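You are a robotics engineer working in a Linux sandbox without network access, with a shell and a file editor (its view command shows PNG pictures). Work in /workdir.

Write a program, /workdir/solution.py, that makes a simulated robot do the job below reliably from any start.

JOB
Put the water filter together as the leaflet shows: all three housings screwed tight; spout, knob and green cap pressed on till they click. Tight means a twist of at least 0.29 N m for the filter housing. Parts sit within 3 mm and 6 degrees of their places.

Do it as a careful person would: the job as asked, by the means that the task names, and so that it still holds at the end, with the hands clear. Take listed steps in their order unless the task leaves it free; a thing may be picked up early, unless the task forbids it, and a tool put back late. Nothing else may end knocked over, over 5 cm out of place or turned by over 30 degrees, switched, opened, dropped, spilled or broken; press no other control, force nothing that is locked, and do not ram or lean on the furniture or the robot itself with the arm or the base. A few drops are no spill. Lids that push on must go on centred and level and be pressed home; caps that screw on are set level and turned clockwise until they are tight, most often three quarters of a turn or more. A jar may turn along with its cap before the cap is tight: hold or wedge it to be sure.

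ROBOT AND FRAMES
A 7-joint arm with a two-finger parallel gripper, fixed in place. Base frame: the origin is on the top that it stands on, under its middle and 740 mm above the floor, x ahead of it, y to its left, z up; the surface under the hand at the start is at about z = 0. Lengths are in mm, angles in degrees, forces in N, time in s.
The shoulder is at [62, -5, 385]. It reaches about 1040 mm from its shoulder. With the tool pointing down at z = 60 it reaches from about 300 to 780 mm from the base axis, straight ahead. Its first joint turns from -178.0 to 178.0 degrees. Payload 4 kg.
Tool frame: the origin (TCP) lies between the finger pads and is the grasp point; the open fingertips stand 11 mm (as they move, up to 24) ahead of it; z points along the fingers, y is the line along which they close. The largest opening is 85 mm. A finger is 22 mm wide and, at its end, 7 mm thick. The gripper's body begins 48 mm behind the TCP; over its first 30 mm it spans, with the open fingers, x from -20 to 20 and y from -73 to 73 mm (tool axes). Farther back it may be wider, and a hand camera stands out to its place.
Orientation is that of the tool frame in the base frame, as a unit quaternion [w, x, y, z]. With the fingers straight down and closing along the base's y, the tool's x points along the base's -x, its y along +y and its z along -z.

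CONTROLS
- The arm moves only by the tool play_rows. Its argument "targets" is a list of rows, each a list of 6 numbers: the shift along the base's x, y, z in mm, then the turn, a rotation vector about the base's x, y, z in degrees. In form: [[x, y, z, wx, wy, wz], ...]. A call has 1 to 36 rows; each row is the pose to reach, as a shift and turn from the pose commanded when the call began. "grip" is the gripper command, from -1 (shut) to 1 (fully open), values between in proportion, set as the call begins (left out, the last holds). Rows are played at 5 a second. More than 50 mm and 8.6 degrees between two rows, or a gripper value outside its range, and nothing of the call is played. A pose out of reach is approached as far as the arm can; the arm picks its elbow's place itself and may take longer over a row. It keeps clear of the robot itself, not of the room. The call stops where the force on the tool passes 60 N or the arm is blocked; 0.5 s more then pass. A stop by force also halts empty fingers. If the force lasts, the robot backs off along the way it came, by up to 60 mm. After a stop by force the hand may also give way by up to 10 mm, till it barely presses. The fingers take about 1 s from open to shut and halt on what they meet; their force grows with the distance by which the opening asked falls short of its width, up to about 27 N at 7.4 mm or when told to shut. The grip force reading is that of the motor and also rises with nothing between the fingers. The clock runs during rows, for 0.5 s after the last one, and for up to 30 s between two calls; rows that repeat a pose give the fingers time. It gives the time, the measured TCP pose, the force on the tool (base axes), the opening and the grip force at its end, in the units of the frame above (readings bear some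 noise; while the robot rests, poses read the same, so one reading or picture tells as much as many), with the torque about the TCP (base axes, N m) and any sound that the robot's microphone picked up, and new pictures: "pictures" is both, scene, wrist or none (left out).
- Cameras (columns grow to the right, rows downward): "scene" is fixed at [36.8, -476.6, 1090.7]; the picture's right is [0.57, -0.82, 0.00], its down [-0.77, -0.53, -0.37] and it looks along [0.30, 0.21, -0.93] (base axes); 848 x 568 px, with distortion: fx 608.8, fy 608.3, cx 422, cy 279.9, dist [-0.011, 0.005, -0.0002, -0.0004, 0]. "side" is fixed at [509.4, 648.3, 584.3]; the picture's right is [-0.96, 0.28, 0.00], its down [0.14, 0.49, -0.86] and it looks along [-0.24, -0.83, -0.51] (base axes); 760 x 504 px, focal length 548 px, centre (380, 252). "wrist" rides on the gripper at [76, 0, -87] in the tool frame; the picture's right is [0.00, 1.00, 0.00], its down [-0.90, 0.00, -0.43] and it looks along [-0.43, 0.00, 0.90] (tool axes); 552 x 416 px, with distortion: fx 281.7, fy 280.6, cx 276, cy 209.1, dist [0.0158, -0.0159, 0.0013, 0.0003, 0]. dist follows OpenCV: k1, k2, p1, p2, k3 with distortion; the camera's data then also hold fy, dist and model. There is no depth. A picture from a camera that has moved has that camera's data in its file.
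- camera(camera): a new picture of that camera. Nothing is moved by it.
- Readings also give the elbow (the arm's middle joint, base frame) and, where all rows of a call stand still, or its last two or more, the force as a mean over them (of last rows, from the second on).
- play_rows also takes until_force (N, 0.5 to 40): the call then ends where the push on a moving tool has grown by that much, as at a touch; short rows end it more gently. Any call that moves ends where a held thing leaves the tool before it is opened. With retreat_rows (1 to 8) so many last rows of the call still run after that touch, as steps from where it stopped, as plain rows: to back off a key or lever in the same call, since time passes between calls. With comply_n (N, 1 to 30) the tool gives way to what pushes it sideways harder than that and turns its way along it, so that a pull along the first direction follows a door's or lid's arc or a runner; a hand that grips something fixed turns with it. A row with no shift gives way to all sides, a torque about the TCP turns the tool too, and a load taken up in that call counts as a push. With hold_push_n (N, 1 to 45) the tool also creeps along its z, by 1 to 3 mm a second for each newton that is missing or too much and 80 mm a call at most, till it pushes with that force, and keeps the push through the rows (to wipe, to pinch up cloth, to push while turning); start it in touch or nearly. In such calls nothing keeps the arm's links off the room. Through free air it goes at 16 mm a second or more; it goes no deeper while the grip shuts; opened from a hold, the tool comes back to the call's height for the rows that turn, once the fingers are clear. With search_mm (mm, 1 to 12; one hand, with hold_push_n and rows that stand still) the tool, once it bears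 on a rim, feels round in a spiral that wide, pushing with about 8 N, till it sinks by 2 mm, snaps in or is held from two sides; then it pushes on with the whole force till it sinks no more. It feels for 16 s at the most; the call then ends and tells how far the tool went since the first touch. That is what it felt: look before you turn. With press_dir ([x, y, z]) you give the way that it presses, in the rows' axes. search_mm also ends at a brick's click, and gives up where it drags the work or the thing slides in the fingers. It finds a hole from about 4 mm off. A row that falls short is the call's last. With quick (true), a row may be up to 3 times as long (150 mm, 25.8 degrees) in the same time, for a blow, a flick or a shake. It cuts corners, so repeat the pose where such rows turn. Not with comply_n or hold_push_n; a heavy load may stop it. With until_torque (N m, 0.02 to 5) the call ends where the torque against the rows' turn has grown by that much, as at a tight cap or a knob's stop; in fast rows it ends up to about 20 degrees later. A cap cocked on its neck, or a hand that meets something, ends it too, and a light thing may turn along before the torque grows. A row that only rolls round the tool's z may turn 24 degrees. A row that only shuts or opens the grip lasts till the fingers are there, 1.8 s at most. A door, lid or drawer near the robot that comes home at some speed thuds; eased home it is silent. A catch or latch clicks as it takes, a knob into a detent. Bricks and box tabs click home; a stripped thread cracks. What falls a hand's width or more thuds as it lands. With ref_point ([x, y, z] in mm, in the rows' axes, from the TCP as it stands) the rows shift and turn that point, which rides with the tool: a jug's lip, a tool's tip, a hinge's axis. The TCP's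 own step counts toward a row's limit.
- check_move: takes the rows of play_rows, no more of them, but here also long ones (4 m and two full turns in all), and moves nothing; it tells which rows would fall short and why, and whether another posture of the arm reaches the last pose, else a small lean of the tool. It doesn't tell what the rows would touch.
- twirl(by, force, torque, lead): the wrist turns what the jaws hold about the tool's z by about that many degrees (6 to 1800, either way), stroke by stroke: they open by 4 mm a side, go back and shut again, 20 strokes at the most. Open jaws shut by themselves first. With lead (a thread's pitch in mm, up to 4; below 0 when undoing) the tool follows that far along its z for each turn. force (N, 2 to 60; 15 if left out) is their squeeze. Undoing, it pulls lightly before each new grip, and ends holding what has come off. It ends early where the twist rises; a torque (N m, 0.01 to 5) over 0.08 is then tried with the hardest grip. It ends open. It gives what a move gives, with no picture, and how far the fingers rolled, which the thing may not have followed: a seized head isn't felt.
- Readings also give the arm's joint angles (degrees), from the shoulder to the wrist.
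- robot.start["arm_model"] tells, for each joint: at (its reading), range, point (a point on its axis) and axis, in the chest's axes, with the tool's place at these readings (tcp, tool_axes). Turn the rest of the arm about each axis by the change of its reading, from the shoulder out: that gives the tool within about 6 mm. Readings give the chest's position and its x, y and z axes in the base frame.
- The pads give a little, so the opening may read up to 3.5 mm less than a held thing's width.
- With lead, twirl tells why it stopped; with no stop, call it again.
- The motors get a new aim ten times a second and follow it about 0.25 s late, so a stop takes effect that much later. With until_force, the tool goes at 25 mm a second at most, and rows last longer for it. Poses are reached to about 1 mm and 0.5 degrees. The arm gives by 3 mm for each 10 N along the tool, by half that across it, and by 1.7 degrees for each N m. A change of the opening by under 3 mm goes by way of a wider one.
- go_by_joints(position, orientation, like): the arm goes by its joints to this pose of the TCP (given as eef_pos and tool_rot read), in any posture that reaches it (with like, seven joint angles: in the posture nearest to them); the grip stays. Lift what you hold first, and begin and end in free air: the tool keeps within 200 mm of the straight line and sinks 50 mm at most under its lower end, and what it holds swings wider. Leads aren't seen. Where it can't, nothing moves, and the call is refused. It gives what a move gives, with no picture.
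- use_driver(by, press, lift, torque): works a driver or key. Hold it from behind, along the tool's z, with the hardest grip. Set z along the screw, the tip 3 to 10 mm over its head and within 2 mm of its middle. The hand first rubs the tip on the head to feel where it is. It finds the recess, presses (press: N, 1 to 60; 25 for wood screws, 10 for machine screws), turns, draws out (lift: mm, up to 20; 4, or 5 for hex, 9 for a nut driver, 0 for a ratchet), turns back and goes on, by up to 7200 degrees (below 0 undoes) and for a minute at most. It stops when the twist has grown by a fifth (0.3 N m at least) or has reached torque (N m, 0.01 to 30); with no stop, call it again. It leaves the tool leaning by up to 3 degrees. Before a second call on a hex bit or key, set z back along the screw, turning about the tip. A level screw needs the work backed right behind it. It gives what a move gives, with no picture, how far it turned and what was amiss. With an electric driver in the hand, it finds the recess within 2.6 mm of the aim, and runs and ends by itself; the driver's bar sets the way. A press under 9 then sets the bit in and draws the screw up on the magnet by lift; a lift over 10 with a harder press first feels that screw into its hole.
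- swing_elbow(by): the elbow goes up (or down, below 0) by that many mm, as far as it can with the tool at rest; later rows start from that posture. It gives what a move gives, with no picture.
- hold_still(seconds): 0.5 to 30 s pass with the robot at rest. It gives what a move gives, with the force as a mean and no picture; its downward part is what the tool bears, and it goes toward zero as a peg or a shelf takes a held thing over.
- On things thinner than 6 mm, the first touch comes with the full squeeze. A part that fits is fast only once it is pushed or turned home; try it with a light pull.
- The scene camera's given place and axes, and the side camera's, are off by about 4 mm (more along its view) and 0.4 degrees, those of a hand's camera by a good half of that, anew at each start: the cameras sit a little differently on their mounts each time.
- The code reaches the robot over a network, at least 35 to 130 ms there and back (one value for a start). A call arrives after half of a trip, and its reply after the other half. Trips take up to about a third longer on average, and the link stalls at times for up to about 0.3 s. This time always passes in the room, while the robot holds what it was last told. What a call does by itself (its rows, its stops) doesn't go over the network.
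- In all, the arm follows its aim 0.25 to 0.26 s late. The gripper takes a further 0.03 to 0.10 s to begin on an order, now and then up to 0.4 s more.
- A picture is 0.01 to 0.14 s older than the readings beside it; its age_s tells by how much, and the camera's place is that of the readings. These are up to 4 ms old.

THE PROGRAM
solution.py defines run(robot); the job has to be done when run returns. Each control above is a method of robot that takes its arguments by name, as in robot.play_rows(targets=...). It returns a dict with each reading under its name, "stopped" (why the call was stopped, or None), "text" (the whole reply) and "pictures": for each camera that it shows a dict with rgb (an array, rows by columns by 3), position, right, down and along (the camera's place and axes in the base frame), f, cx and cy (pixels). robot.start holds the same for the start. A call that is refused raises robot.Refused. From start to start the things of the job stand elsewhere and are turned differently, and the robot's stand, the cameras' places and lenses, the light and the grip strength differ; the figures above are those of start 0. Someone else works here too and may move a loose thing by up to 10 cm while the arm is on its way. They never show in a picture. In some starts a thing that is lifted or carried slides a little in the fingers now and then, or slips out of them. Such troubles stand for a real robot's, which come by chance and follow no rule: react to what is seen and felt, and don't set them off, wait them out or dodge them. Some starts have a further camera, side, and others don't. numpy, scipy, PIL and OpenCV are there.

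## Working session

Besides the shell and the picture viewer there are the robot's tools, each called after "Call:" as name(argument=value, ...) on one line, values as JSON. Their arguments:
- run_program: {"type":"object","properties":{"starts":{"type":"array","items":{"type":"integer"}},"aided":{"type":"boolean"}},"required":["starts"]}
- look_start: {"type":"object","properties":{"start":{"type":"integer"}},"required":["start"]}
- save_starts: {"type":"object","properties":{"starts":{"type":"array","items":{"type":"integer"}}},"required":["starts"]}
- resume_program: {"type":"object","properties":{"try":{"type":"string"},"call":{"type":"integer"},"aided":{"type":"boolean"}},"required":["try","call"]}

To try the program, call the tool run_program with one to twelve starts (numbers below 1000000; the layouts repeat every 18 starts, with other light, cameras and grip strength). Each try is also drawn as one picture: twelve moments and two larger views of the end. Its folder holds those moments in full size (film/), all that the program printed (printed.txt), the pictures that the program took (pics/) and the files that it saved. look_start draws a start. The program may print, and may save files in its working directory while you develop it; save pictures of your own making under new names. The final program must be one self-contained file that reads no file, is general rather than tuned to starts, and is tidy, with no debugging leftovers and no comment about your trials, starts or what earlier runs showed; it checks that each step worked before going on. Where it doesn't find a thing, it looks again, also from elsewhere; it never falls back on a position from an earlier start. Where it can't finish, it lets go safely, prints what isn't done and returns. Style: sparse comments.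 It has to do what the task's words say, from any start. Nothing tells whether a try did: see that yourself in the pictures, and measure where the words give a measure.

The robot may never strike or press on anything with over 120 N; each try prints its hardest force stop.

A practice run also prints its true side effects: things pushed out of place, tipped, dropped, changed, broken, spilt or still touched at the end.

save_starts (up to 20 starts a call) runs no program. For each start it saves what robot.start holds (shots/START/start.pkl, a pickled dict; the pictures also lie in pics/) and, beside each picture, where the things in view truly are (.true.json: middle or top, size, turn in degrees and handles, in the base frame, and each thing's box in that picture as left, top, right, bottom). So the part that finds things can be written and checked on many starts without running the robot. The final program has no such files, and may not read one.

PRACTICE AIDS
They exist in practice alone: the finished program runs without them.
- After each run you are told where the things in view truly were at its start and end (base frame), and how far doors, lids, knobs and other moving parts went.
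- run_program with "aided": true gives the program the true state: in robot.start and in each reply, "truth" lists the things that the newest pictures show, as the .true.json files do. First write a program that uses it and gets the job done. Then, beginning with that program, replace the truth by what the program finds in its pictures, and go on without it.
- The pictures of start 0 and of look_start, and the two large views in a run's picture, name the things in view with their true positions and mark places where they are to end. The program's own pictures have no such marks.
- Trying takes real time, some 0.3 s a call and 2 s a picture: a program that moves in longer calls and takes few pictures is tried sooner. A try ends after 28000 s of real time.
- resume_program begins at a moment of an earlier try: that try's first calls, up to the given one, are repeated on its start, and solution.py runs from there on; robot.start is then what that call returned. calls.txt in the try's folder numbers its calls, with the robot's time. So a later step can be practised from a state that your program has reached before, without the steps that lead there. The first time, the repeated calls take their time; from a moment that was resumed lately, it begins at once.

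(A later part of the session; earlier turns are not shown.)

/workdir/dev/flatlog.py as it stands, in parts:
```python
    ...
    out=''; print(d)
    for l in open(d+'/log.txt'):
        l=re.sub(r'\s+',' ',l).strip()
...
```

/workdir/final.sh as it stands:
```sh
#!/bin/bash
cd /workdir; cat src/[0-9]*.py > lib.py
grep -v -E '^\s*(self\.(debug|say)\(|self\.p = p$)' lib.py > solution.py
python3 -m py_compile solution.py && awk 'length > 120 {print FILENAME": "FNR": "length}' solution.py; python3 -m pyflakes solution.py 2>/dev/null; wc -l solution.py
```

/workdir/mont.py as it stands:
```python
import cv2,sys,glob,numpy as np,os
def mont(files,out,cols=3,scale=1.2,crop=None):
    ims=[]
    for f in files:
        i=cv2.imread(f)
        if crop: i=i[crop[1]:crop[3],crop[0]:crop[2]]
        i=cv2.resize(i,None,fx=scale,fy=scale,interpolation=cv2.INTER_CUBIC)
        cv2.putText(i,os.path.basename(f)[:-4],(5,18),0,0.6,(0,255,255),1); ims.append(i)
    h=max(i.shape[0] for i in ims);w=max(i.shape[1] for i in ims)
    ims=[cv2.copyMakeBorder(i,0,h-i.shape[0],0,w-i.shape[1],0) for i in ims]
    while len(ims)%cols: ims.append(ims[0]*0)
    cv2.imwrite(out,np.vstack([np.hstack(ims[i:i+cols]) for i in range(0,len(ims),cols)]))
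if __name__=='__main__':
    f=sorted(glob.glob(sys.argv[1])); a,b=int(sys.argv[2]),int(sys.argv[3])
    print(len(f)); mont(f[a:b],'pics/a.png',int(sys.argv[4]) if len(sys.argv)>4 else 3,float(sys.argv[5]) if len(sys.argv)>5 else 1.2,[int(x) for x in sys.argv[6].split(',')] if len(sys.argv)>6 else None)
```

Call:
run_program(starts=[5406,9003,9007,9013,9017,9008], aided=true)

```text
start 5406: the program ran to its end; ended at 1361 s after 478 calls; force stops 0; side effects: none; picture: runs/044_start5406/film.png
truly, at the start (base frame, mm): water filter base middle [277.0, 265.0, 29.0], turned 90.0 degrees; sealing ring middle [219.0, 676.0, 14.0], turned -90.0 degrees; sediment cartridge middle [390.0, 519.0, 50.0], turned -171.0 degrees; cartridge stopper middle [534.0, 634.0, 8.0], turned 105.0 degrees; sealing ring middle [219.0, 595.0, 14.0], turned -90.0 degrees; carbon cartridge middle [426.0, 281.0, 46.0], turned 163.0 degrees; cartridge stopper middle [375.0, 628.0, 12.0], turned 34.0 degrees; sealing ring middle [219.0, 514.0, 14.0], turned -90.0 degrees; mineral cartridge middle [13.0, 666.0, 46.0], turned 7.0 degrees; cartridge stopper middle [434.0, 578.0, 12.0], turned -71.0 degrees; filter housing middle [411.0, -25.0, 64.0], turned -171.0 degrees; filter housing middle [223.0, -172.0, 64.0], turned -102.0 degrees; filter housing middle [263.0, -255.0, 60.0], turned -11.0 degrees; filter spout middle [321.0, -79.0, 74.0], turned -88.0 degrees; flow knob middle [399.0, 81.0, 10.0], turned 175.0 degrees; vent cap middle [431.0, -132.0, 11.0], turned 44.0 degrees
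truly, at the end (base frame, mm): water filter base middle [277.0, 265.0, 29.0], turned 90.0 degrees; sealing ring middle [273.0, 329.0, 42.0], turned -180.0 degrees; sediment cartridge middle [273.0, 157.0, 86.0], turned 99.0 degrees; cartridge stopper middle [273.0, 329.0, 133.0], turned 34.0 degrees; sealing ring middle [272.0, 242.0, 42.0], turned -170.0 degrees; carbon cartridge middle [273.0, 244.0, 86.0], turned 153.0 degrees; cartridge stopper middle [272.0, 243.0, 133.0], turned -27.0 degrees; sealing ring middle [272.0, 158.0, 42.0], turned -109.0 degrees; mineral cartridge middle [273.0, 329.0, 86.0], turned 36.0 degrees; cartridge stopper middle [272.0, 156.0, 133.0], turned -169.0 degrees; filter housing middle [272.0, 157.0, 103.0], turned -170.0 degrees; filter housing middle [273.0, 329.0, 103.0], turned -109.0 degrees; filter housing middle [272.0, 243.0, 103.0], turned 177.0 degrees; filter spout middle [257.0, 419.0, 111.0], turned 90.0 degrees; flow knob middle [323.0, 387.0, 51.0], turned 135.0 degrees; vent cap middle [330.0, 200.0, 47.0], turned 103.0 degrees
The water filter is put together. 478 calls; 2 troubles

start 9003: the program ran to its end; ended at 1225 s after 432 calls; force stops 0; side effects: none; picture: runs/044_start9003/film.png
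truly, at the start (base frame, mm): water filter base middle [309.0, -108.0, 29.0], turned -137.0 degrees; sealing ring middle [562.0, 252.0, 14.0], turned -135.0 degrees; sediment cartridge middle [517.0, -120.0, 46.0], turned 165.0 degrees; cartridge stopper middle [442.0, 367.0, 8.0], turned 74.0 degrees; sealing ring middle [505.0, 195.0, 14.0], turned -135.0 degrees; carbon cartridge middle [560.0, 18.0, 50.0], turned -121.0 degrees; cartridge stopper middle [796.0, -25.0, 8.0], turned 113.0 degrees; sealing ring middle [448.0, 137.0, 14.0], turned -135.0 degrees; mineral cartridge middle [684.0, -72.0, 46.0], turned 125.0 degrees; cartridge stopper middle [665.0, 148.0, 12.0], turned -100.0 degrees; filter housing middle [12.0, -240.0, 64.0], turned 105.0 degrees; filter housing middle [-35.0, -471.0, 60.0], turned 98.0 degrees; filter housing middle [225.0, -550.0, 60.0], turned -83.0 degrees; filter spout middle [94.0, -303.0, 74.0], turned -133.0 degrees; flow knob middle [150.0, -237.0, 14.0], turned 53.0 degrees; vent cap middle [102.0, -354.0, 11.0], turned -90.0 degrees
truly, at the end (base frame, mm): water filter base middle [308.0, -108.0, 29.0], turned -137.0 degrees; sealing ring middle [264.0, -155.0, 42.0], turned 176.0 degrees; sediment cartridge middle [390.0, -39.0, 86.0], turned -167.0 degrees; cartridge stopper middle [391.0, -38.0, 133.0], turned -25.0 degrees; sealing ring middle [327.0, -97.0, 42.0], turned -176.0 degrees; carbon cartridge middle [328.0, -96.0, 86.0], turned -108.0 degrees; cartridge stopper middle [328.0, -96.0, 133.0], turned -164.0 degrees; sealing ring middle [390.0, -38.0, 42.0], turned 152.0 degrees; mineral cartridge middle [265.0, -155.0, 86.0], turned 167.0 degrees; cartridge stopper middle [265.0, -155.0, 133.0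], turned -94.0 degrees; filter housing middle [264.0, -155.0, 103.0], turned -162.0 degrees; filter housing middle [327.0, -96.0, 103.0], turned 146.0 degrees; filter housing middle [390.0, -38.0, 103.0], turned -23.0 degrees; filter spout middle [210.0, -227.0, 111.0], turned -137.0 degrees; flow knob middle [188.0, -157.0, 51.0], turned 27.0 degrees; vent cap middle [319.0, -24.0, 47.0], turned -37.0 degrees
The water filter is put together. 432 calls; 0 troubles

start 9007: the program ran to its end; ended at 1315 s after 438 calls; force stops 0; side effects: none; picture: runs/044_start9007/film.png
truly, at the start (base frame, mm): water filter base middle [327.0, -196.0, 29.0], turned 97.0 degrees; sealing ring middle [219.0, 226.0, 14.0], turned -90.0 degrees; sediment cartridge middle [339.0, 223.0, 50.0], turned 23.0 degrees; cartridge stopper middle [275.0, 215.0, 12.0], turned 93.0 degrees; sealing ring middle [219.0, 145.0, 14.0], turned -90.0 degrees; carbon cartridge middle [417.0, 92.0, 50.0], turned -54.0 degrees; cartridge stopper middle [381.0, 7.0, 9.0], turned -105.0 degrees; sealing ring middle [219.0, 64.0, 14.0], turned -90.0 degrees; mineral cartridge middle [498.0, 60.0, 46.0], turned 170.0 degrees; cartridge stopper middle [363.0, 163.0, 12.0], turned 92.0 degrees; filter housing middle [116.0, -341.0, 60.0], turned 164.0 degrees; filter housing middle [249.0, -598.0, 64.0], turned 9.0 degrees; filter housing middle [238.0, -470.0, 64.0], turned -48.0 degrees; filter spout middle [305.0, -505.0, 74.0], turned -90.0 degrees; flow knob middle [100.0, -513.0, 10.0], turned 112.0 degrees; vent cap middle [262.0, -679.0, 7.0], turned 173.0 degrees
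truly, at the end (base frame, mm): water filter base middle [325.0, -196.0, 29.0], turned 96.0 degrees; sealing ring middle [331.0, -304.0, 42.0], turned -94.0 degrees; sediment cartridge middle [332.0, -305.0, 86.0], turned -120.0 degrees; cartridge stopper middle [324.0, -218.0, 133.0], turned -1.0 degrees; sealing ring middle [323.0, -218.0, 42.0], turned -112.0 degrees; carbon cartridge middle [323.0, -218.0, 86.0], turned -58.0 degrees; cartridge stopper middle [314.0, -132.0, 133.0], turned -152.0 degrees; sealing ring middle [314.0, -134.0, 42.0], turned -164.0 degrees; mineral cartridge middle [313.0, -133.0, 86.0], turned 7.0 degrees; cartridge stopper middle [332.0, -304.0, 133.0], turned 19.0 degrees; filter housing middle [314.0, -133.0, 103.0], turned 162.0 degrees; filter housing middle [332.0, -304.0, 103.0], turned -27.0 degrees; filter housing middle [323.0, -218.0, 103.0], turned 25.0 degrees; filter spout middle [288.0, -46.0, 111.0], turned 96.0 degrees; flow knob middle [357.0, -70.0, 51.0], turned -131.0 degrees; vent cap middle [385.0, -255.0, 47.0], turned 128.0 degrees
The water filter is put together. 438 calls; 1 troubles

start 9013: the program ran to its end; ended at 1224 s after 436 calls; force stops 0; side effects: none; picture: runs/044_start9013/film.png
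truly, at the start (base frame, mm): water filter base middle [318.0, -116.0, 29.0], turned -130.0 degrees; sealing ring middle [562.0, 252.0, 14.0], turned -135.0 degrees; sediment cartridge middle [714.0, -47.0, 46.0], turned -90.0 degrees; cartridge stopper middle [661.0, 81.0, 12.0], turned 104.0 degrees; sealing ring middle [505.0, 195.0, 14.0], turned -135.0 degrees; carbon cartridge middle [565.0, 1.0, 50.0], turned -109.0 degrees; cartridge stopper middle [498.0, 432.0, 8.0], turned -119.0 degrees; sealing ring middle [448.0, 137.0, 14.0], turned -135.0 degrees; mineral cartridge middle [410.0, 85.0, 46.0], turned 52.0 degrees; cartridge stopper middle [520.0, -118.0, 8.0], turned -66.0 degrees; filter housing middle [-118.0, -391.0, 60.0], turned -64.0 degrees; filter housing middle [-146.0, -247.0, 60.0], turned -60.0 degrees; filter housing middle [311.0, -550.0, 60.0], turned 165.0 degrees; filter spout middle [106.0, -325.0, 74.0], turned -135.0 degrees; flow knob middle [69.0, -447.0, 14.0], turned -143.0 degrees; vent cap middle [115.0, -236.0, 11.0], turned 133.0 degrees
truly, at the end (base frame, mm): water filter base middle [318.0, -115.0, 29.0], turned -130.0 degrees; sealing ring middle [280.0, -167.0, 42.0], turned -152.0 degrees; sediment cartridge middle [392.0, -36.0, 86.0], turned -20.0 degrees; cartridge stopper middle [391.0, -36.0, 133.0], turned 144.0 degrees; sealing ring middle [336.0, -101.0, 42.0], turned -129.0 degrees; carbon cartridge middle [335.0, -101.0, 86.0], turned -109.0 degrees; cartridge stopper middle [335.0, -101.0, 133.0], turned -119.0 degrees; sealing ring middle [391.0, -35.0, 42.0], turned 138.0 degrees; mineral cartridge middle [280.0, -167.0, 86.0], turned 32.0 degrees; cartridge stopper middle [280.0, -167.0, 133.0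], turned -56.0 degrees; filter housing middle [391.0, -36.0, 103.0], turned 135.0 degrees; filter housing middle [280.0, -167.0, 103.0], turned 18.0 degrees; filter housing middle [336.0, -101.0, 103.0], turned 155.0 degrees; filter spout middle [234.0, -245.0, 111.0], turned -130.0 degrees; flow knob middle [204.0, -179.0, 51.0], turned -69.0 degrees; vent cap middle [319.0, -31.0, 47.0], turned -109.0 degrees
The water filter is put together. 436 calls; 0 troubles

start 9017: the program ran to its end; ended at 1489 s after 508 calls; force stops 0; side effects: none; picture: runs/044_start9017/film.png
truly, at the start (base frame, mm): water filter base middle [282.0, -106.0, 29.0], turned -79.0 degrees; sealing ring middle [169.0, 326.0, 14.0], turned -90.0 degrees; sediment cartridge middle [351.0, 142.0, 50.0], turned 24.0 degrees; cartridge stopper middle [236.0, 277.0, 12.0], turned -117.0 degrees; sealing ring middle [169.0, 245.0, 14.0], turned -90.0 degrees; carbon cartridge middle [369.0, 303.0, 50.0], turned -7.0 degrees; cartridge stopper middle [472.0, 180.0, 8.0], turned 26.0 degrees; sealing ring middle [169.0, 164.0, 14.0], turned -90.0 degrees; mineral cartridge middle [61.0, 343.0, 46.0], turned 7.0 degrees; cartridge stopper middle [233.0, 329.0, 12.0], turned 31.0 degrees; filter housing middle [357.0, -380.0, 64.0], turned 19.0 degrees; filter housing middle [183.0, -619.0, 60.0], turned 152.0 degrees; filter housing middle [568.0, -368.0, 60.0], turned -178.0 degrees; filter spout middle [255.0, -405.0, 74.0], turned -90.0 degrees; flow knob middle [173.0, -353.0, 14.0], turned 92.0 degrees; vent cap middle [308.0, -487.0, 11.0], turned -88.0 degrees
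truly, at the end (base frame, mm): water filter base middle [321.0, -104.0, 29.0], turned -83.0 degrees; sealing ring middle [323.0, -81.0, 42.0], turned 137.0 degrees; sediment cartridge middle [313.0, 4.0, 86.0], turned -59.0 degrees; cartridge stopper middle [323.0, -81.0, 133.0], turned 167.0 degrees; sealing ring middle [312.0, 3.0, 42.0], turned 119.0 degrees; carbon cartridge middle [323.0, -80.0, 86.0], turned -10.0 degrees; cartridge stopper middle [333.0, -167.0, 133.0], turned -18.0 degrees; sealing ring middle [333.0, -167.0, 42.0], turned 104.0 degrees; mineral cartridge middle [333.0, -166.0, 86.0], turned -107.0 degrees; cartridge stopper middle [313.0, 5.0, 133.0], turned -91.0 degrees; filter housing middle [312.0, 4.0, 103.0], turned 14.0 degrees; filter housing middle [323.0, -82.0, 103.0], turned 167.0 degrees; filter housing middle [333.0, -167.0, 103.0], turned 179.0 degrees; filter spout middle [360.0, -254.0, 111.0], turned -83.0 degrees; flow knob middle [291.0, -231.0, 51.0], turned 94.0 degrees; vent cap middle [260.0, -46.0, 47.0], turned -51.0 degrees
The water filter is put together. 508 calls; 2 troubles

start 9008: the program ran to its end; ended at 1376 s after 469 calls; force stops 0; side effects: none; picture: runs/044_start9008/film.png
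truly, at the start (base frame, mm): water filter base middle [291.0, -81.0, 29.0], turned 96.0 degrees; sealing ring middle [219.0, 326.0, 14.0], turned -90.0 degrees; sediment cartridge middle [378.0, 248.0, 50.0], turned -169.0 degrees; cartridge stopper middle [349.0, 298.0, 12.0], turned -13.0 degrees; sealing ring middle [219.0, 245.0, 14.0], turned -90.0 degrees; carbon cartridge middle [418.0, -180.0, 46.0], turned -10.0 degrees; cartridge stopper middle [291.0, 192.0, 12.0], turned 69.0 degrees; sealing ring middle [219.0, 164.0, 14.0], turned -90.0 degrees; mineral cartridge middle [588.0, 217.0, 46.0], turned 2.0 degrees; cartridge stopper middle [367.0, 146.0, 12.0], turned -49.0 degrees; filter housing middle [551.0, -431.0, 60.0], turned 17.0 degrees; filter housing middle [426.0, -379.0, 64.0], turned 25.0 degrees; filter housing middle [575.0, -517.0, 60.0], turned -171.0 degrees; filter spout middle [294.0, -410.0, 74.0], turned -88.0 degrees; flow knob middle [118.0, -267.0, 10.0], turned -141.0 degrees; vent cap middle [231.0, -486.0, 11.0], turned 177.0 degrees
truly, at the end (base frame, mm): water filter base middle [319.0, -81.0, 29.0], turned 100.0 degrees; sealing ring middle [334.0, -188.0, 42.0], turned -59.0 degrees; sediment cartridge middle [334.0, -188.0, 86.0], turned -169.0 degrees; cartridge stopper middle [333.0, -188.0, 133.0], turned -23.0 degrees; sealing ring middle [318.0, -103.0, 42.0], turned 160.0 degrees; carbon cartridge middle [318.0, -103.0, 86.0], turned 19.0 degrees; cartridge stopper middle [318.0, -103.0, 133.0], turned 20.0 degrees; sealing ring middle [304.0, -18.0, 42.0], turned -170.0 degrees; mineral cartridge middle [304.0, -18.0, 86.0], turned -119.0 degrees; cartridge stopper middle [304.0, -19.0, 133.0], turned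 -50.0 degrees; filter housing middle [318.0, -103.0, 103.0], turned 6.0 degrees; filter housing middle [333.0, -188.0, 103.0], turned 62.0 degrees; filter housing middle [303.0, -19.0, 103.0], turned 78.0 degrees; filter spout middle [272.0, 67.0, 111.0], turned 100.0 degrees; flow knob middle [342.0, 47.0, 51.0], turned -62.0 degrees; vent cap middle [382.0, -136.0, 47.0], turned 179.0 degrees
The water filter is put together. 468 calls; 0 troubles
```

```bash
cd /workdir && grep -H -B2 "Trying\|DOUBT\|COCKED\| pop" runs/044_start*/log.txt | sed -E 's#runs/044_start##; s#/log.txt##; s/ +/ /g' | cut -c1-150; grep -h "twirl stopped\|~.*twirl" runs/044_start9008/log.txt | cut -c1-220 | head -3; ./final.sh && cp solution.py old/final_045.py && rm -rf old/src_045 && cp -r src old/src_045 && grep -c "self.say\|self.debug\|truth" solution.py
```

```text
5406- held knob [64] score 0.90 seen 0.8 p [ 1.9 -0.1 1. 0. 0. 0. ] lean 0 same 0.73 err [-1.9 1.7 2.1] true tilt 0
5406- 64 153.3 SLID [-1.2 2. 2.7] gap 25.4 F [0.3 0.8 0.3] 
5406:Trying again, as the knob is held awkwardly.
--
5406- inspect stopper [289, 291, 293, 295] score 0.91 seen 2.5 p [-0.1 -0.3 0. 0. 0. 0. ] lean 0 worth 0.85 err [-0.3 -0.1 0.2] true tilt 0
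5406- hover stopper [298] score 0.03 seen 0.7 p [ 0.3 -0.4 0. 0. 0. 0. ] lean 0 err [19. 49.5 0.2] true tilt 0
5406:Trying again, as the stopper is not where it was.
--
9007- 296 659.0 shut gap 58.2 F [ 0.1 0.2 -0.1] 
9007- ~ 297 play_rows stopped in row 4: the held thing left the tool; the commanded pose is now the measured one 
9007:Trying again, as a part slipped out of the fingers.
--
9017- 144 323.3 shut gap 56.2 F [ 1.8 -2. 5.2] 
9017- ~ 145 play_rows stopped in row 4: the held thing left the tool; the commanded pose is now the measured one 
9017:Trying again, as a part slipped out of the fingers.
--
9017- inspect stopper [297, 299, 301, 303] score 0.75 seen 2.5 p [1.7 1. 0. 0. 0. 0. ] lean 0 worth 0.72 err [-0.7 0.5 0.2] true tilt 0
9017- hover stopper [306] score 0.00 seen 0.7 p [0. 0. 0. 0. 0. 0.] lean 0 err [-20.7 59.5 0.2] true tilt 0
9017:Trying again, as the stopper is not where it was.
   ~ 364 twirl the twist at the wrist rose to the torque asked for 
   ~ 392 twirl the twist at the wrist rose to the torque asked for 
   ~ 427 twirl the twist at the wrist rose to the torque asked for 
1815 solution.py
0
```

Call:
run_program(starts=[10800,10802,10804,10805,10809,10810])

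```text
start 10800: the program ran to its end; ended at 1270 s after 413 calls; force stops 0; side effects: none; picture: runs/045_start10800/film.png
truly, at the start (base frame, mm): water filter base middle [327.0, -219.0, 29.0], turned -87.0 degrees; sealing ring middle [219.0, 226.0, 14.0], turned -90.0 degrees; sediment cartridge middle [332.0, 239.0, 50.0], turned -139.0 degrees; cartridge stopper middle [461.0, 6.0, 9.0], turned 11.0 degrees; sealing ring middle [219.0, 145.0, 14.0], turned -90.0 degrees; carbon cartridge middle [122.0, -190.0, 46.0], turned 59.0 degrees; cartridge stopper middle [308.0, 92.0, 12.0], turned -107.0 degrees; sealing ring middle [219.0, 64.0, 14.0], turned -90.0 degrees; mineral cartridge middle [402.0, 61.0, 50.0], turned 126.0 degrees; cartridge stopper middle [519.0, 61.0, 8.0], turned -2.0 degrees; filter housing middle [308.0, -598.0, 64.0], turned -24.0 degrees; filter housing middle [527.0, -487.0, 60.0], turned 166.0 degrees; filter housing middle [398.0, -596.0, 64.0], turned 167.0 degrees; filter spout middle [305.0, -505.0, 74.0], turned -90.0 degrees; flow knob middle [403.0, -691.0, 10.0], turned 132.0 degrees; vent cap middle [187.0, -577.0, 11.0], turned -133.0 degrees
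truly, at the end (base frame, mm): water filter base middle [326.0, -219.0, 29.0], turned -87.0 degrees; sealing ring middle [324.0, -111.0, 42.0], turned -176.0 degrees; sediment cartridge middle [325.0, -111.0, 86.0], turned -146.0 degrees; cartridge stopper middle [335.0, -283.0, 133.0], turned 28.0 degrees; sealing ring middle [330.0, -196.0, 42.0], turned -106.0 degrees; carbon cartridge middle [330.0, -198.0, 86.0], turned 62.0 degrees; cartridge stopper middle [329.0, -197.0, 133.0], turned 156.0 degrees; sealing ring middle [334.0, -283.0, 42.0], turned -126.0 degrees; mineral cartridge middle [334.0, -283.0, 86.0], turned 19.0 degrees; cartridge stopper middle [325.0, -111.0, 133.0], turned -79.0 degrees; filter housing middle [334.0, -283.0, 103.0], turned -41.0 degrees; filter housing middle [325.0, -111.0, 103.0], turned 101.0 degrees; filter housing middle [329.0, -197.0, 103.0], turned 167.0 degrees; filter spout middle [355.0, -371.0, 111.0], turned -86.0 degrees; flow knob middle [288.0, -343.0, 51.0], turned -163.0 degrees; vent cap middle [269.0, -157.0, 47.0], turned -120.0 degrees
The water filter is put together.

start 10802: the program ran to its end; ended at 1254 s after 441 calls; force stops 0; side effects: none; picture: runs/045_start10802/film.png
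truly, at the start (base frame, mm): water filter base middle [322.0, 131.0, 29.0], turned -95.0 degrees; sealing ring middle [219.0, 576.0, 14.0], turned -90.0 degrees; sediment cartridge middle [519.0, 492.0, 46.0], turned -57.0 degrees; cartridge stopper middle [540.0, 420.0, 8.0], turned -16.0 degrees; sealing ring middle [219.0, 495.0, 14.0], turned -90.0 degrees; carbon cartridge middle [404.0, 501.0, 50.0], turned -132.0 degrees; cartridge stopper middle [455.0, 215.0, 8.0], turned 155.0 degrees; sealing ring middle [219.0, 414.0, 14.0], turned -90.0 degrees; mineral cartridge middle [406.0, 589.0, 50.0], turned 123.0 degrees; cartridge stopper middle [70.0, 610.0, 8.0], turned -160.0 degrees; filter housing middle [372.0, -178.0, 64.0], turned 8.0 degrees; filter housing middle [540.0, -116.0, 60.0], turned -126.0 degrees; filter housing middle [383.0, -98.0, 64.0], turned -91.0 degrees; filter spout middle [305.0, -155.0, 74.0], turned -90.0 degrees; flow knob middle [257.0, -175.0, 14.0], turned -123.0 degrees; vent cap middle [252.0, -231.0, 11.0], turned -124.0 degrees
truly, at the end (base frame, mm): water filter base middle [322.0, 130.0, 29.0], turned -96.0 degrees; sealing ring middle [319.0, 66.0, 42.0], turned -77.0 degrees; sediment cartridge middle [338.0, 237.0, 86.0], turned -134.0 degrees; cartridge stopper middle [329.0, 152.0, 133.0], turned -61.0 degrees; sealing ring middle [329.0, 151.0, 42.0], turned -127.0 degrees; carbon cartridge middle [329.0, 153.0, 86.0], turned -118.0 degrees; cartridge stopper middle [320.0, 67.0, 133.0], turned 139.0 degrees; sealing ring middle [337.0, 238.0, 42.0], turned -126.0 degrees; mineral cartridge middle [320.0, 66.0, 86.0], turned 7.0 degrees; cartridge stopper middle [338.0, 238.0, 133.0], turned 124.0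 degrees; filter housing middle [329.0, 152.0, 103.0], turned 70.0 degrees; filter housing middle [320.0, 66.0, 103.0], turned -153.0 degrees; filter housing middle [337.0, 237.0, 103.0], turned -28.0 degrees; filter spout middle [326.0, -24.0, 111.0], turned -96.0 degrees; flow knob middle [264.0, 14.0, 51.0], turned 32.0 degrees; vent cap middle [275.0, 200.0, 47.0], turned -19.0 degrees
The water filter is put together.

start 10804: the program ran to its end; ended at 1226 s after 423 calls; force stops 0; side effects: none; picture: runs/045_start10804/film.png
truly, at the start (base frame, mm): water filter base middle [317.0, -138.0, 29.0], turned -86.0 degrees; sealing ring middle [219.0, 276.0, 14.0], turned -90.0 degrees; sediment cartridge middle [370.0, 200.0, 50.0], turned -117.0 degrees; cartridge stopper middle [401.0, 290.0, 12.0], turned -59.0 degrees; sealing ring middle [219.0, 195.0, 14.0], turned -90.0 degrees; carbon cartridge middle [444.0, 2.0, 46.0], turned -32.0 degrees; cartridge stopper middle [450.0, -170.0, 8.0], turned 72.0 degrees; sealing ring middle [219.0, 114.0, 14.0], turned -90.0 degrees; mineral cartridge middle [563.0, 131.0, 46.0], turned 115.0 degrees; cartridge stopper middle [296.0, 289.0, 12.0], turned -173.0 degrees; filter housing middle [544.0, -434.0, 60.0], turned 165.0 degrees; filter housing middle [280.0, -536.0, 64.0], turned 11.0 degrees; filter housing middle [559.0, -521.0, 60.0], turned -170.0 degrees; filter spout middle [283.0, -444.0, 74.0], turned -86.0 degrees; flow knob middle [324.0, -636.0, 10.0], turned 160.0 degrees; vent cap middle [389.0, -531.0, 11.0], turned 163.0 degrees
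truly, at the end (base frame, mm): water filter base middle [316.0, -138.0, 29.0], turned -86.0 degrees; sealing ring middle [313.0, -30.0, 42.0], turned -145.0 degrees; sediment cartridge middle [313.0, -30.0, 86.0], turned -122.0 degrees; cartridge stopper middle [313.0, -30.0, 133.0], turned -125.0 degrees; sealing ring middle [319.0, -115.0, 42.0], turned -155.0 degrees; carbon cartridge middle [319.0, -116.0, 86.0], turned -37.0 degrees; cartridge stopper middle [326.0, -202.0, 133.0], turned 77.0 degrees; sealing ring middle [326.0, -202.0, 42.0], turned -124.0 degrees; mineral cartridge middle [326.0, -201.0, 86.0], turned 89.0 degrees; cartridge stopper middle [319.0, -116.0, 133.0], turned -177.0 degrees; filter housing middle [319.0, -116.0, 103.0], turned 141.0 degrees; filter housing middle [313.0, -30.0, 103.0], turned 4.0 degrees; filter housing middle [325.0, -202.0, 103.0], turned 142.0 degrees; filter spout middle [348.0, -290.0, 111.0], turned -86.0 degrees; flow knob middle [280.0, -263.0, 51.0], turned 95.0 degrees; vent cap middle [258.0, -78.0, 47.0], turned 88.0 degrees
Trying again, as the stopper is held awkwardly.
The water filter is put together.

start 10805: the program ran to its end; ended at 1315 s after 452 calls; force stops 0; side effects: none; picture: runs/045_start10805/film.png
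truly, at the start (base frame, mm): water filter base middle [360.0, 31.0, 29.0], turned -91.0 degrees; sealing ring middle [219.0, 476.0, 14.0], turned -90.0 degrees; sediment cartridge middle [234.0, 220.0, 46.0], turned 160.0 degrees; cartridge stopper middle [359.0, 400.0, 12.0], turned 12.0 degrees; sealing ring middle [219.0, 395.0, 14.0], turned -90.0 degrees; carbon cartridge middle [318.0, 332.0, 50.0], turned -157.0 degrees; cartridge stopper middle [518.0, 368.0, 8.0], turned 155.0 degrees; sealing ring middle [219.0, 314.0, 14.0], turned -90.0 degrees; mineral cartridge middle [443.0, 227.0, 46.0], turned 142.0 degrees; cartridge stopper middle [151.0, 453.0, 8.0], turned -51.0 degrees; filter housing middle [407.0, -216.0, 64.0], turned -4.0 degrees; filter housing middle [412.0, -336.0, 64.0], turned -75.0 degrees; filter housing middle [575.0, -232.0, 60.0], turned -163.0 degrees; filter spout middle [305.0, -255.0, 74.0], turned -90.0 degrees; flow knob middle [256.0, -474.0, 10.0], turned 119.0 degrees; vent cap middle [97.0, -307.0, 7.0], turned -155.0 degrees
truly, at the end (base frame, mm): water filter base middle [359.0, 31.0, 29.0], turned -91.0 degrees; sealing ring middle [362.0, -33.0, 42.0], turned -104.0 degrees; sediment cartridge middle [365.0, 139.0, 86.0], turned 149.0 degrees; cartridge stopper middle [361.0, -33.0, 133.0], turned -19.0 degrees; sealing ring middle [363.0, 53.0, 42.0], turned 130.0 degrees; carbon cartridge middle [363.0, 53.0, 86.0], turned -155.0 degrees; cartridge stopper middle [366.0, 140.0, 133.0], turned -177.0 degrees; sealing ring middle [365.0, 139.0, 42.0], turned -150.0 degrees; mineral cartridge middle [361.0, -33.0, 86.0], turned 101.0 degrees; cartridge stopper middle [364.0, 54.0, 133.0], turned -53.0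 degrees; filter housing middle [366.0, 139.0, 103.0], turned -5.0 degrees; filter housing middle [364.0, 53.0, 103.0], turned -76.0 degrees; filter housing middle [362.0, -33.0, 103.0], turned -103.0 degrees; filter spout middle [376.0, -123.0, 111.0], turned -91.0 degrees; flow knob middle [310.0, -90.0, 51.0], turned -135.0 degrees; vent cap middle [307.0, 97.0, 47.0], turned -106.0 degrees
Trying again, as the knob is not where it was.
The water filter is put together.

start 10809: the program ran to its end; ended at 1309 s after 421 calls; force stops 0; side effects: none; picture: runs/045_start10809/film.png
truly, at the start (base frame, mm): water filter base middle [310.0, -31.0, 29.0], turned 58.0 degrees; sealing ring middle [219.0, 376.0, 14.0], turned -90.0 degrees; sediment cartridge middle [597.0, 335.0, 46.0], turned -51.0 degrees; cartridge stopper middle [382.0, 186.0, 12.0], turned -19.0 degrees; sealing ring middle [219.0, 295.0, 14.0], turned -90.0 degrees; carbon cartridge middle [368.0, 339.0, 50.0], turned -13.0 degrees; cartridge stopper middle [445.0, 204.0, 12.0], turned -57.0 degrees; sealing ring middle [219.0, 214.0, 14.0], turned -90.0 degrees; mineral cartridge middle [294.0, 326.0, 50.0], turned 97.0 degrees; cartridge stopper middle [443.0, 372.0, 12.0], turned 94.0 degrees; filter housing middle [422.0, -278.0, 64.0], turned -102.0 degrees; filter housing middle [214.0, -297.0, 64.0], turned 57.0 degrees; filter housing middle [358.0, -374.0, 64.0], turned 94.0 degrees; filter spout middle [300.0, -330.0, 74.0], turned -90.0 degrees; flow knob middle [247.0, -373.0, 14.0], turned -139.0 degrees; vent cap middle [74.0, -254.0, 7.0], turned -47.0 degrees
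truly, at the end (base frame, mm): water filter base middle [332.0, -40.0, 29.0], turned 59.0 degrees; sealing ring middle [316.0, -57.0, 42.0], turned -61.0 degrees; sediment cartridge middle [273.0, -131.0, 86.0], turned 139.0 degrees; cartridge stopper middle [317.0, -57.0, 133.0], turned -119.0 degrees; sealing ring middle [272.0, -131.0, 42.0], turned 180.0 degrees; carbon cartridge middle [317.0, -56.0, 86.0], turned -14.0 degrees; cartridge stopper middle [361.0, 17.0, 133.0], turned -57.0 degrees; sealing ring middle [359.0, 18.0, 42.0], turned -111.0 degrees; mineral cartridge middle [361.0, 18.0, 86.0], turned 97.0 degrees; cartridge stopper middle [273.0, -131.0, 133.0], turned 93.0 degrees; filter housing middle [273.0, -130.0, 103.0], turned -144.0 degrees; filter housing middle [360.0, 18.0, 103.0], turned -178.0 degrees; filter housing middle [316.0, -56.0, 103.0], turned 166.0 degrees; filter spout middle [392.0, 103.0, 111.0], turned 61.0 degrees; flow knob middle [433.0, 42.0, 51.0], turned 51.0 degrees; vent cap middle [344.0, -123.0, 47.0], turned -38.0 degrees
The water filter is put together.

start 10810: the program ran to its end; ended at 1270 s after 442 calls; force stops 0; side effects: none; picture: runs/045_start10810/film.png
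truly, at the start (base frame, mm): water filter base middle [337.0, -161.0, 29.0], turned -101.0 degrees; sealing ring middle [219.0, 276.0, 14.0], turned -90.0 degrees; sediment cartridge middle [400.0, 191.0, 50.0], turned -15.0 degrees; cartridge stopper middle [432.0, 81.0, 13.0], turned -106.0 degrees; sealing ring middle [219.0, 195.0, 14.0], turned -90.0 degrees; carbon cartridge middle [311.0, 157.0, 50.0], turned 107.0 degrees; cartridge stopper middle [124.0, 319.0, 8.0], turned -49.0 degrees; sealing ring middle [219.0, 114.0, 14.0], turned -90.0 degrees; mineral cartridge middle [423.0, 273.0, 50.0], turned -90.0 degrees; cartridge stopper middle [362.0, 37.0, 8.0], turned 76.0 degrees; filter housing middle [606.0, -432.0, 60.0], turned -42.0 degrees; filter housing middle [241.0, -382.0, 64.0], turned 68.0 degrees; filter housing middle [267.0, -670.0, 60.0], turned -106.0 degrees; filter spout middle [305.0, -455.0, 74.0], turned -90.0 degrees; flow knob middle [109.0, -371.0, 10.0], turned 88.0 degrees; vent cap middle [194.0, -498.0, 11.0], turned -139.0 degrees
truly, at the end (base frame, mm): water filter base middle [329.0, -160.0, 29.0], turned -102.0 degrees; sealing ring middle [355.0, -56.0, 42.0], turned 78.0 degrees; sediment cartridge middle [355.0, -54.0, 86.0], turned -86.0 degrees; sealing ring middle [338.0, -139.0, 42.0], turned -31.0 degrees; carbon cartridge middle [339.0, -140.0, 86.0], turned 66.0 degrees; cartridge stopper middle [355.0, -55.0, 133.0], turned -161.0 degrees; sealing ring middle [320.0, -223.0, 42.0], turned -128.0 degrees; mineral cartridge middle [320.0, -223.0, 86.0], turned -120.0 degrees; cartridge stopper middle [321.0, -223.0, 133.0], turned 75.0 degrees; filter housing middle [321.0, -223.0, 103.0], turned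 -56.0 degrees; filter housing middle [355.0, -55.0, 103.0], turned 57.0 degrees; filter housing middle [338.0, -139.0, 103.0], turned -21.0 degrees; filter spout middle [318.0, -314.0, 111.0], turned -101.0 degrees; flow knob middle [260.0, -270.0, 51.0], turned 117.0 degrees; vent cap middle [290.0, -85.0, 47.0], turned -72.0 degrees; water filter leaflet middle [590.0, -140.0, 133.0], turned -90.0 degrees
Trying again, as the ring is held awkwardly.
The water filter is put together.
```

```bash
cd /workdir && python3 - <<'E'
from mont import mont
import glob,os
d='runs/045_start10810/'
fs=sorted(glob.glob(d+'pics/*wrist.png'),key=lambda f:int(os.path.basename(f).split('_')[0]))
print(len(fs)); mont([fs[k] for k in (-26,-22,-18,-12,-3,-1)],'pics/a.png',3,0.9)
E
ls runs/045_start10810/film | tr '\n' ' '
```

```text
94
00_0s.png 01_55s.png 02_96s.png 03_144s.png 04_209s.png 05_268s.png 06_373s.png 07_463s.png 08_639s.png 09_952s.png 10_1115s.png 11_1270s.png 
```

View /workdir/pics/a.png

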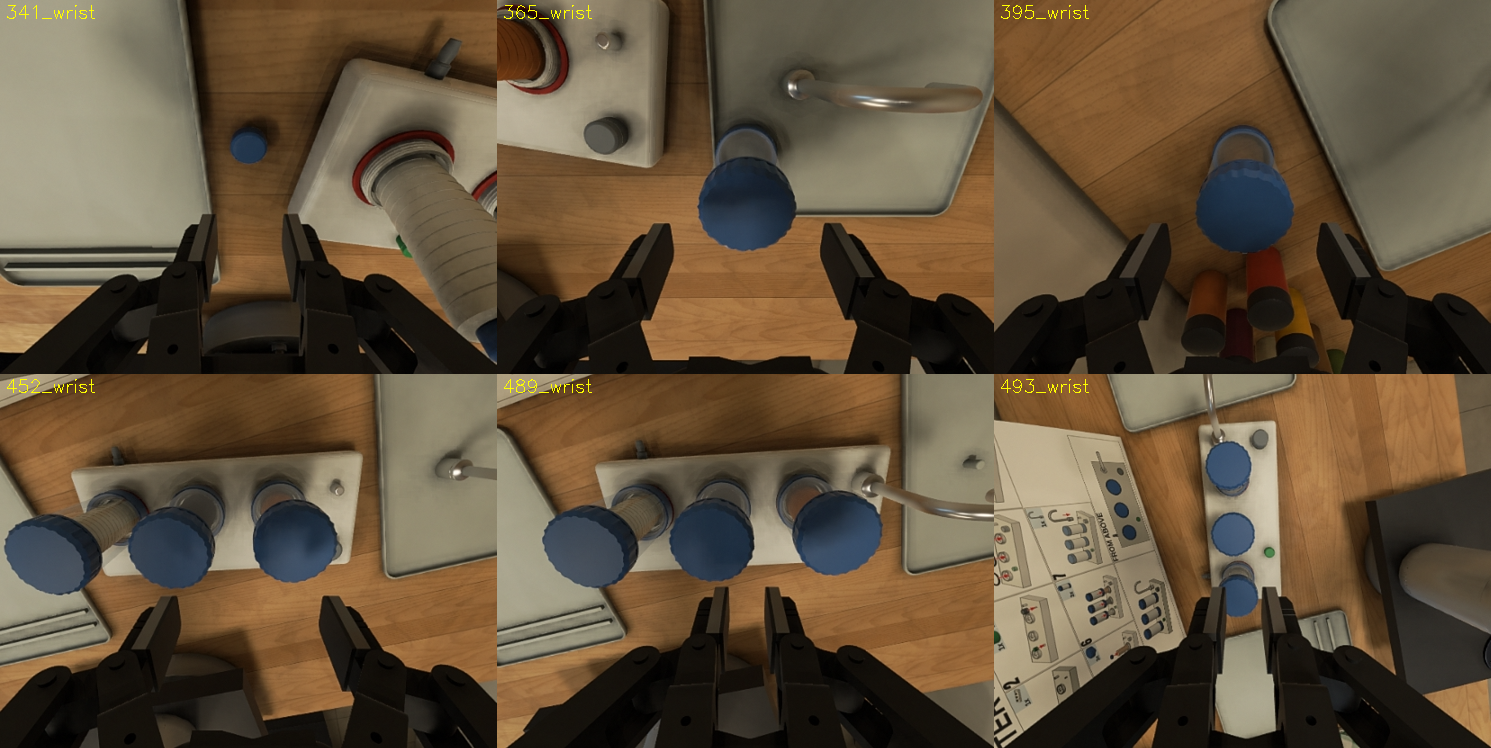

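View /workdir/runs/045_start10810/film.png

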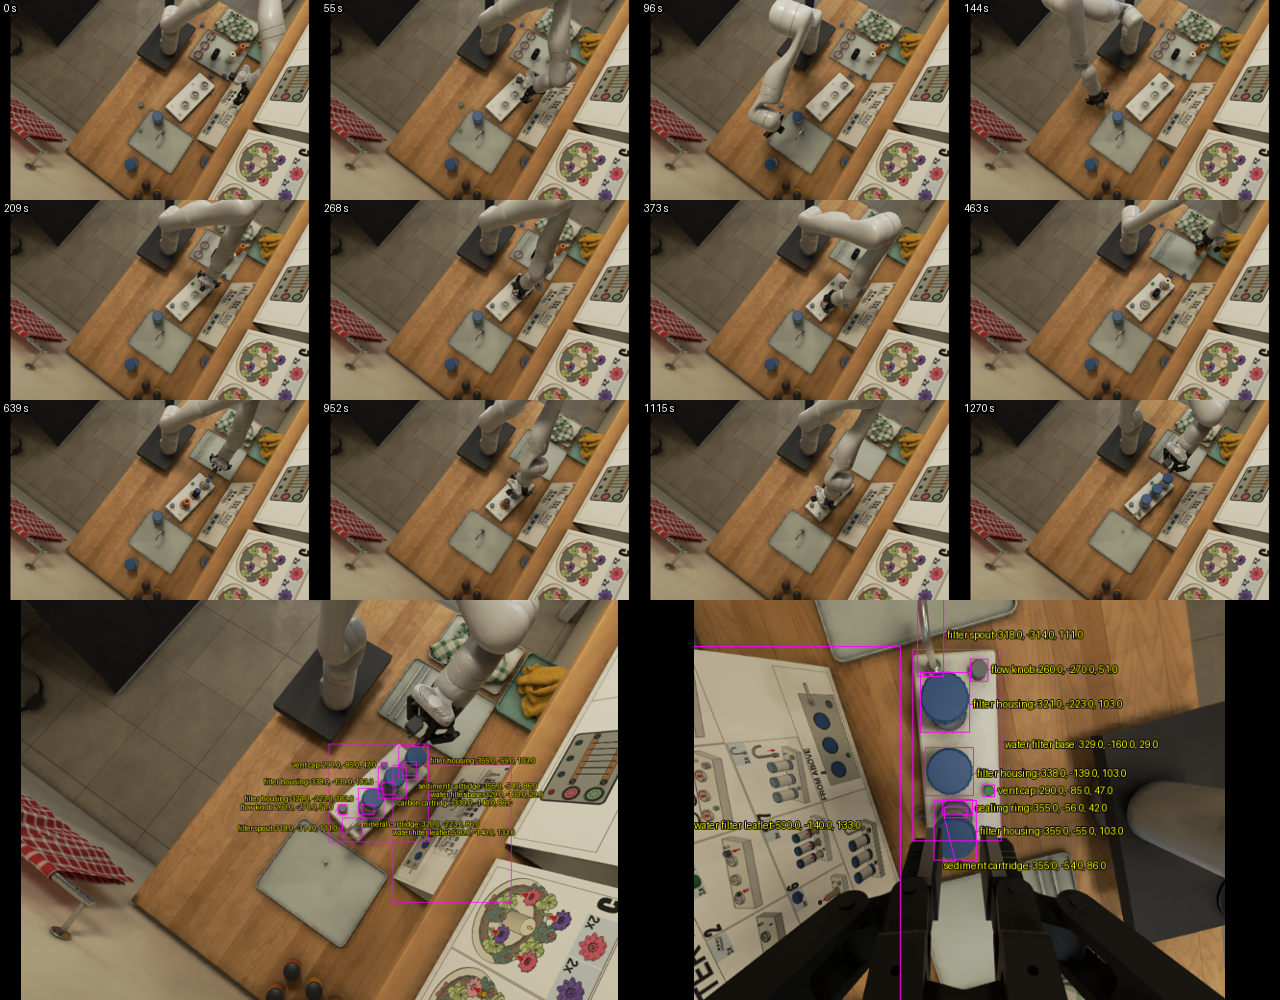

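```bash
cd /workdir && cmp solution.py old/final_045.py && echo same && ls runs | tail -8 && ls runs/045_start10810/pics | tail -120 | tr '\n' ' '
```

```text
same
044_start9013
044_start9017
045_start10800
045_start10802
045_start10804
045_start10805
045_start10809
045_start10810
168_wrist.json 168_wrist.png 174_wrist.json 174_wrist.png 179_wrist.json 179_wrist.png 191_wrist.json 191_wrist.png 193_wrist.json 193_wrist.png 200_wrist.json 200_wrist.png 204_wrist.json 204_wrist.png 213_wrist.json 213_wrist.png 219_wrist.json 219_wrist.png 224_wrist.json 224_wrist.png 233_wrist.json 233_wrist.png 235_wrist.json 235_wrist.png 242_wrist.json 242_wrist.png 246_wrist.json 246_wrist.png 257_wrist.json 257_wrist.png 259_wrist.json 259_wrist.png 266_wrist.json 266_wrist.png 269_wrist.json 269_wrist.png 274_wrist.json 274_wrist.png 276_wrist.json 276_wrist.png 278_wrist.json 278_wrist.png 281_wrist.json 281_wrist.png 292_wrist.json 292_wrist.png 301_wrist.json 301_wrist.png 305_wrist.json 305_wrist.png 307_wrist.json 307_wrist.png 309_wrist.json 309_wrist.png 312_wrist.json 312_wrist.png 317_wrist.json 317_wrist.png 325_wrist.json 325_wrist.png 331_wrist.json 331_wrist.png 335_wrist.json 335_wrist.png 337_wrist.json 337_wrist.png 339_wrist.json 339_wrist.png 341_wrist.json 341_wrist.png 345_wrist.json 345_wrist.png 355_wrist.json 355_wrist.png 362_wrist.json 362_wrist.png 365_wrist.json 365_wrist.png 375_wrist.json 375_wrist.png 389_wrist.json 389_wrist.png 391_wrist.json 391_wrist.png 395_wrist.json 395_wrist.png 405_wrist.json 405_wrist.png 420_wrist.json 420_wrist.png 423_wrist.json 423_wrist.png 429_wrist.json 429_wrist.png 440_wrist.json 440_wrist.png 452_wrist.json 452_wrist.png 454_wrist.json 454_wrist.png 457_wrist.json 457_wrist.png 459_wrist.json 459_wrist.png 461_wrist.json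 461_wrist.png 463_wrist.json 463_wrist.png 467_wrist.json 467_wrist.png 478_wrist.json 478_wrist.png 487_wrist.json 487_wrist.png 489_wrist.json 489_wrist.png 491_wrist.json 491_wrist.png 493_wrist.json 493_wrist.png 
```

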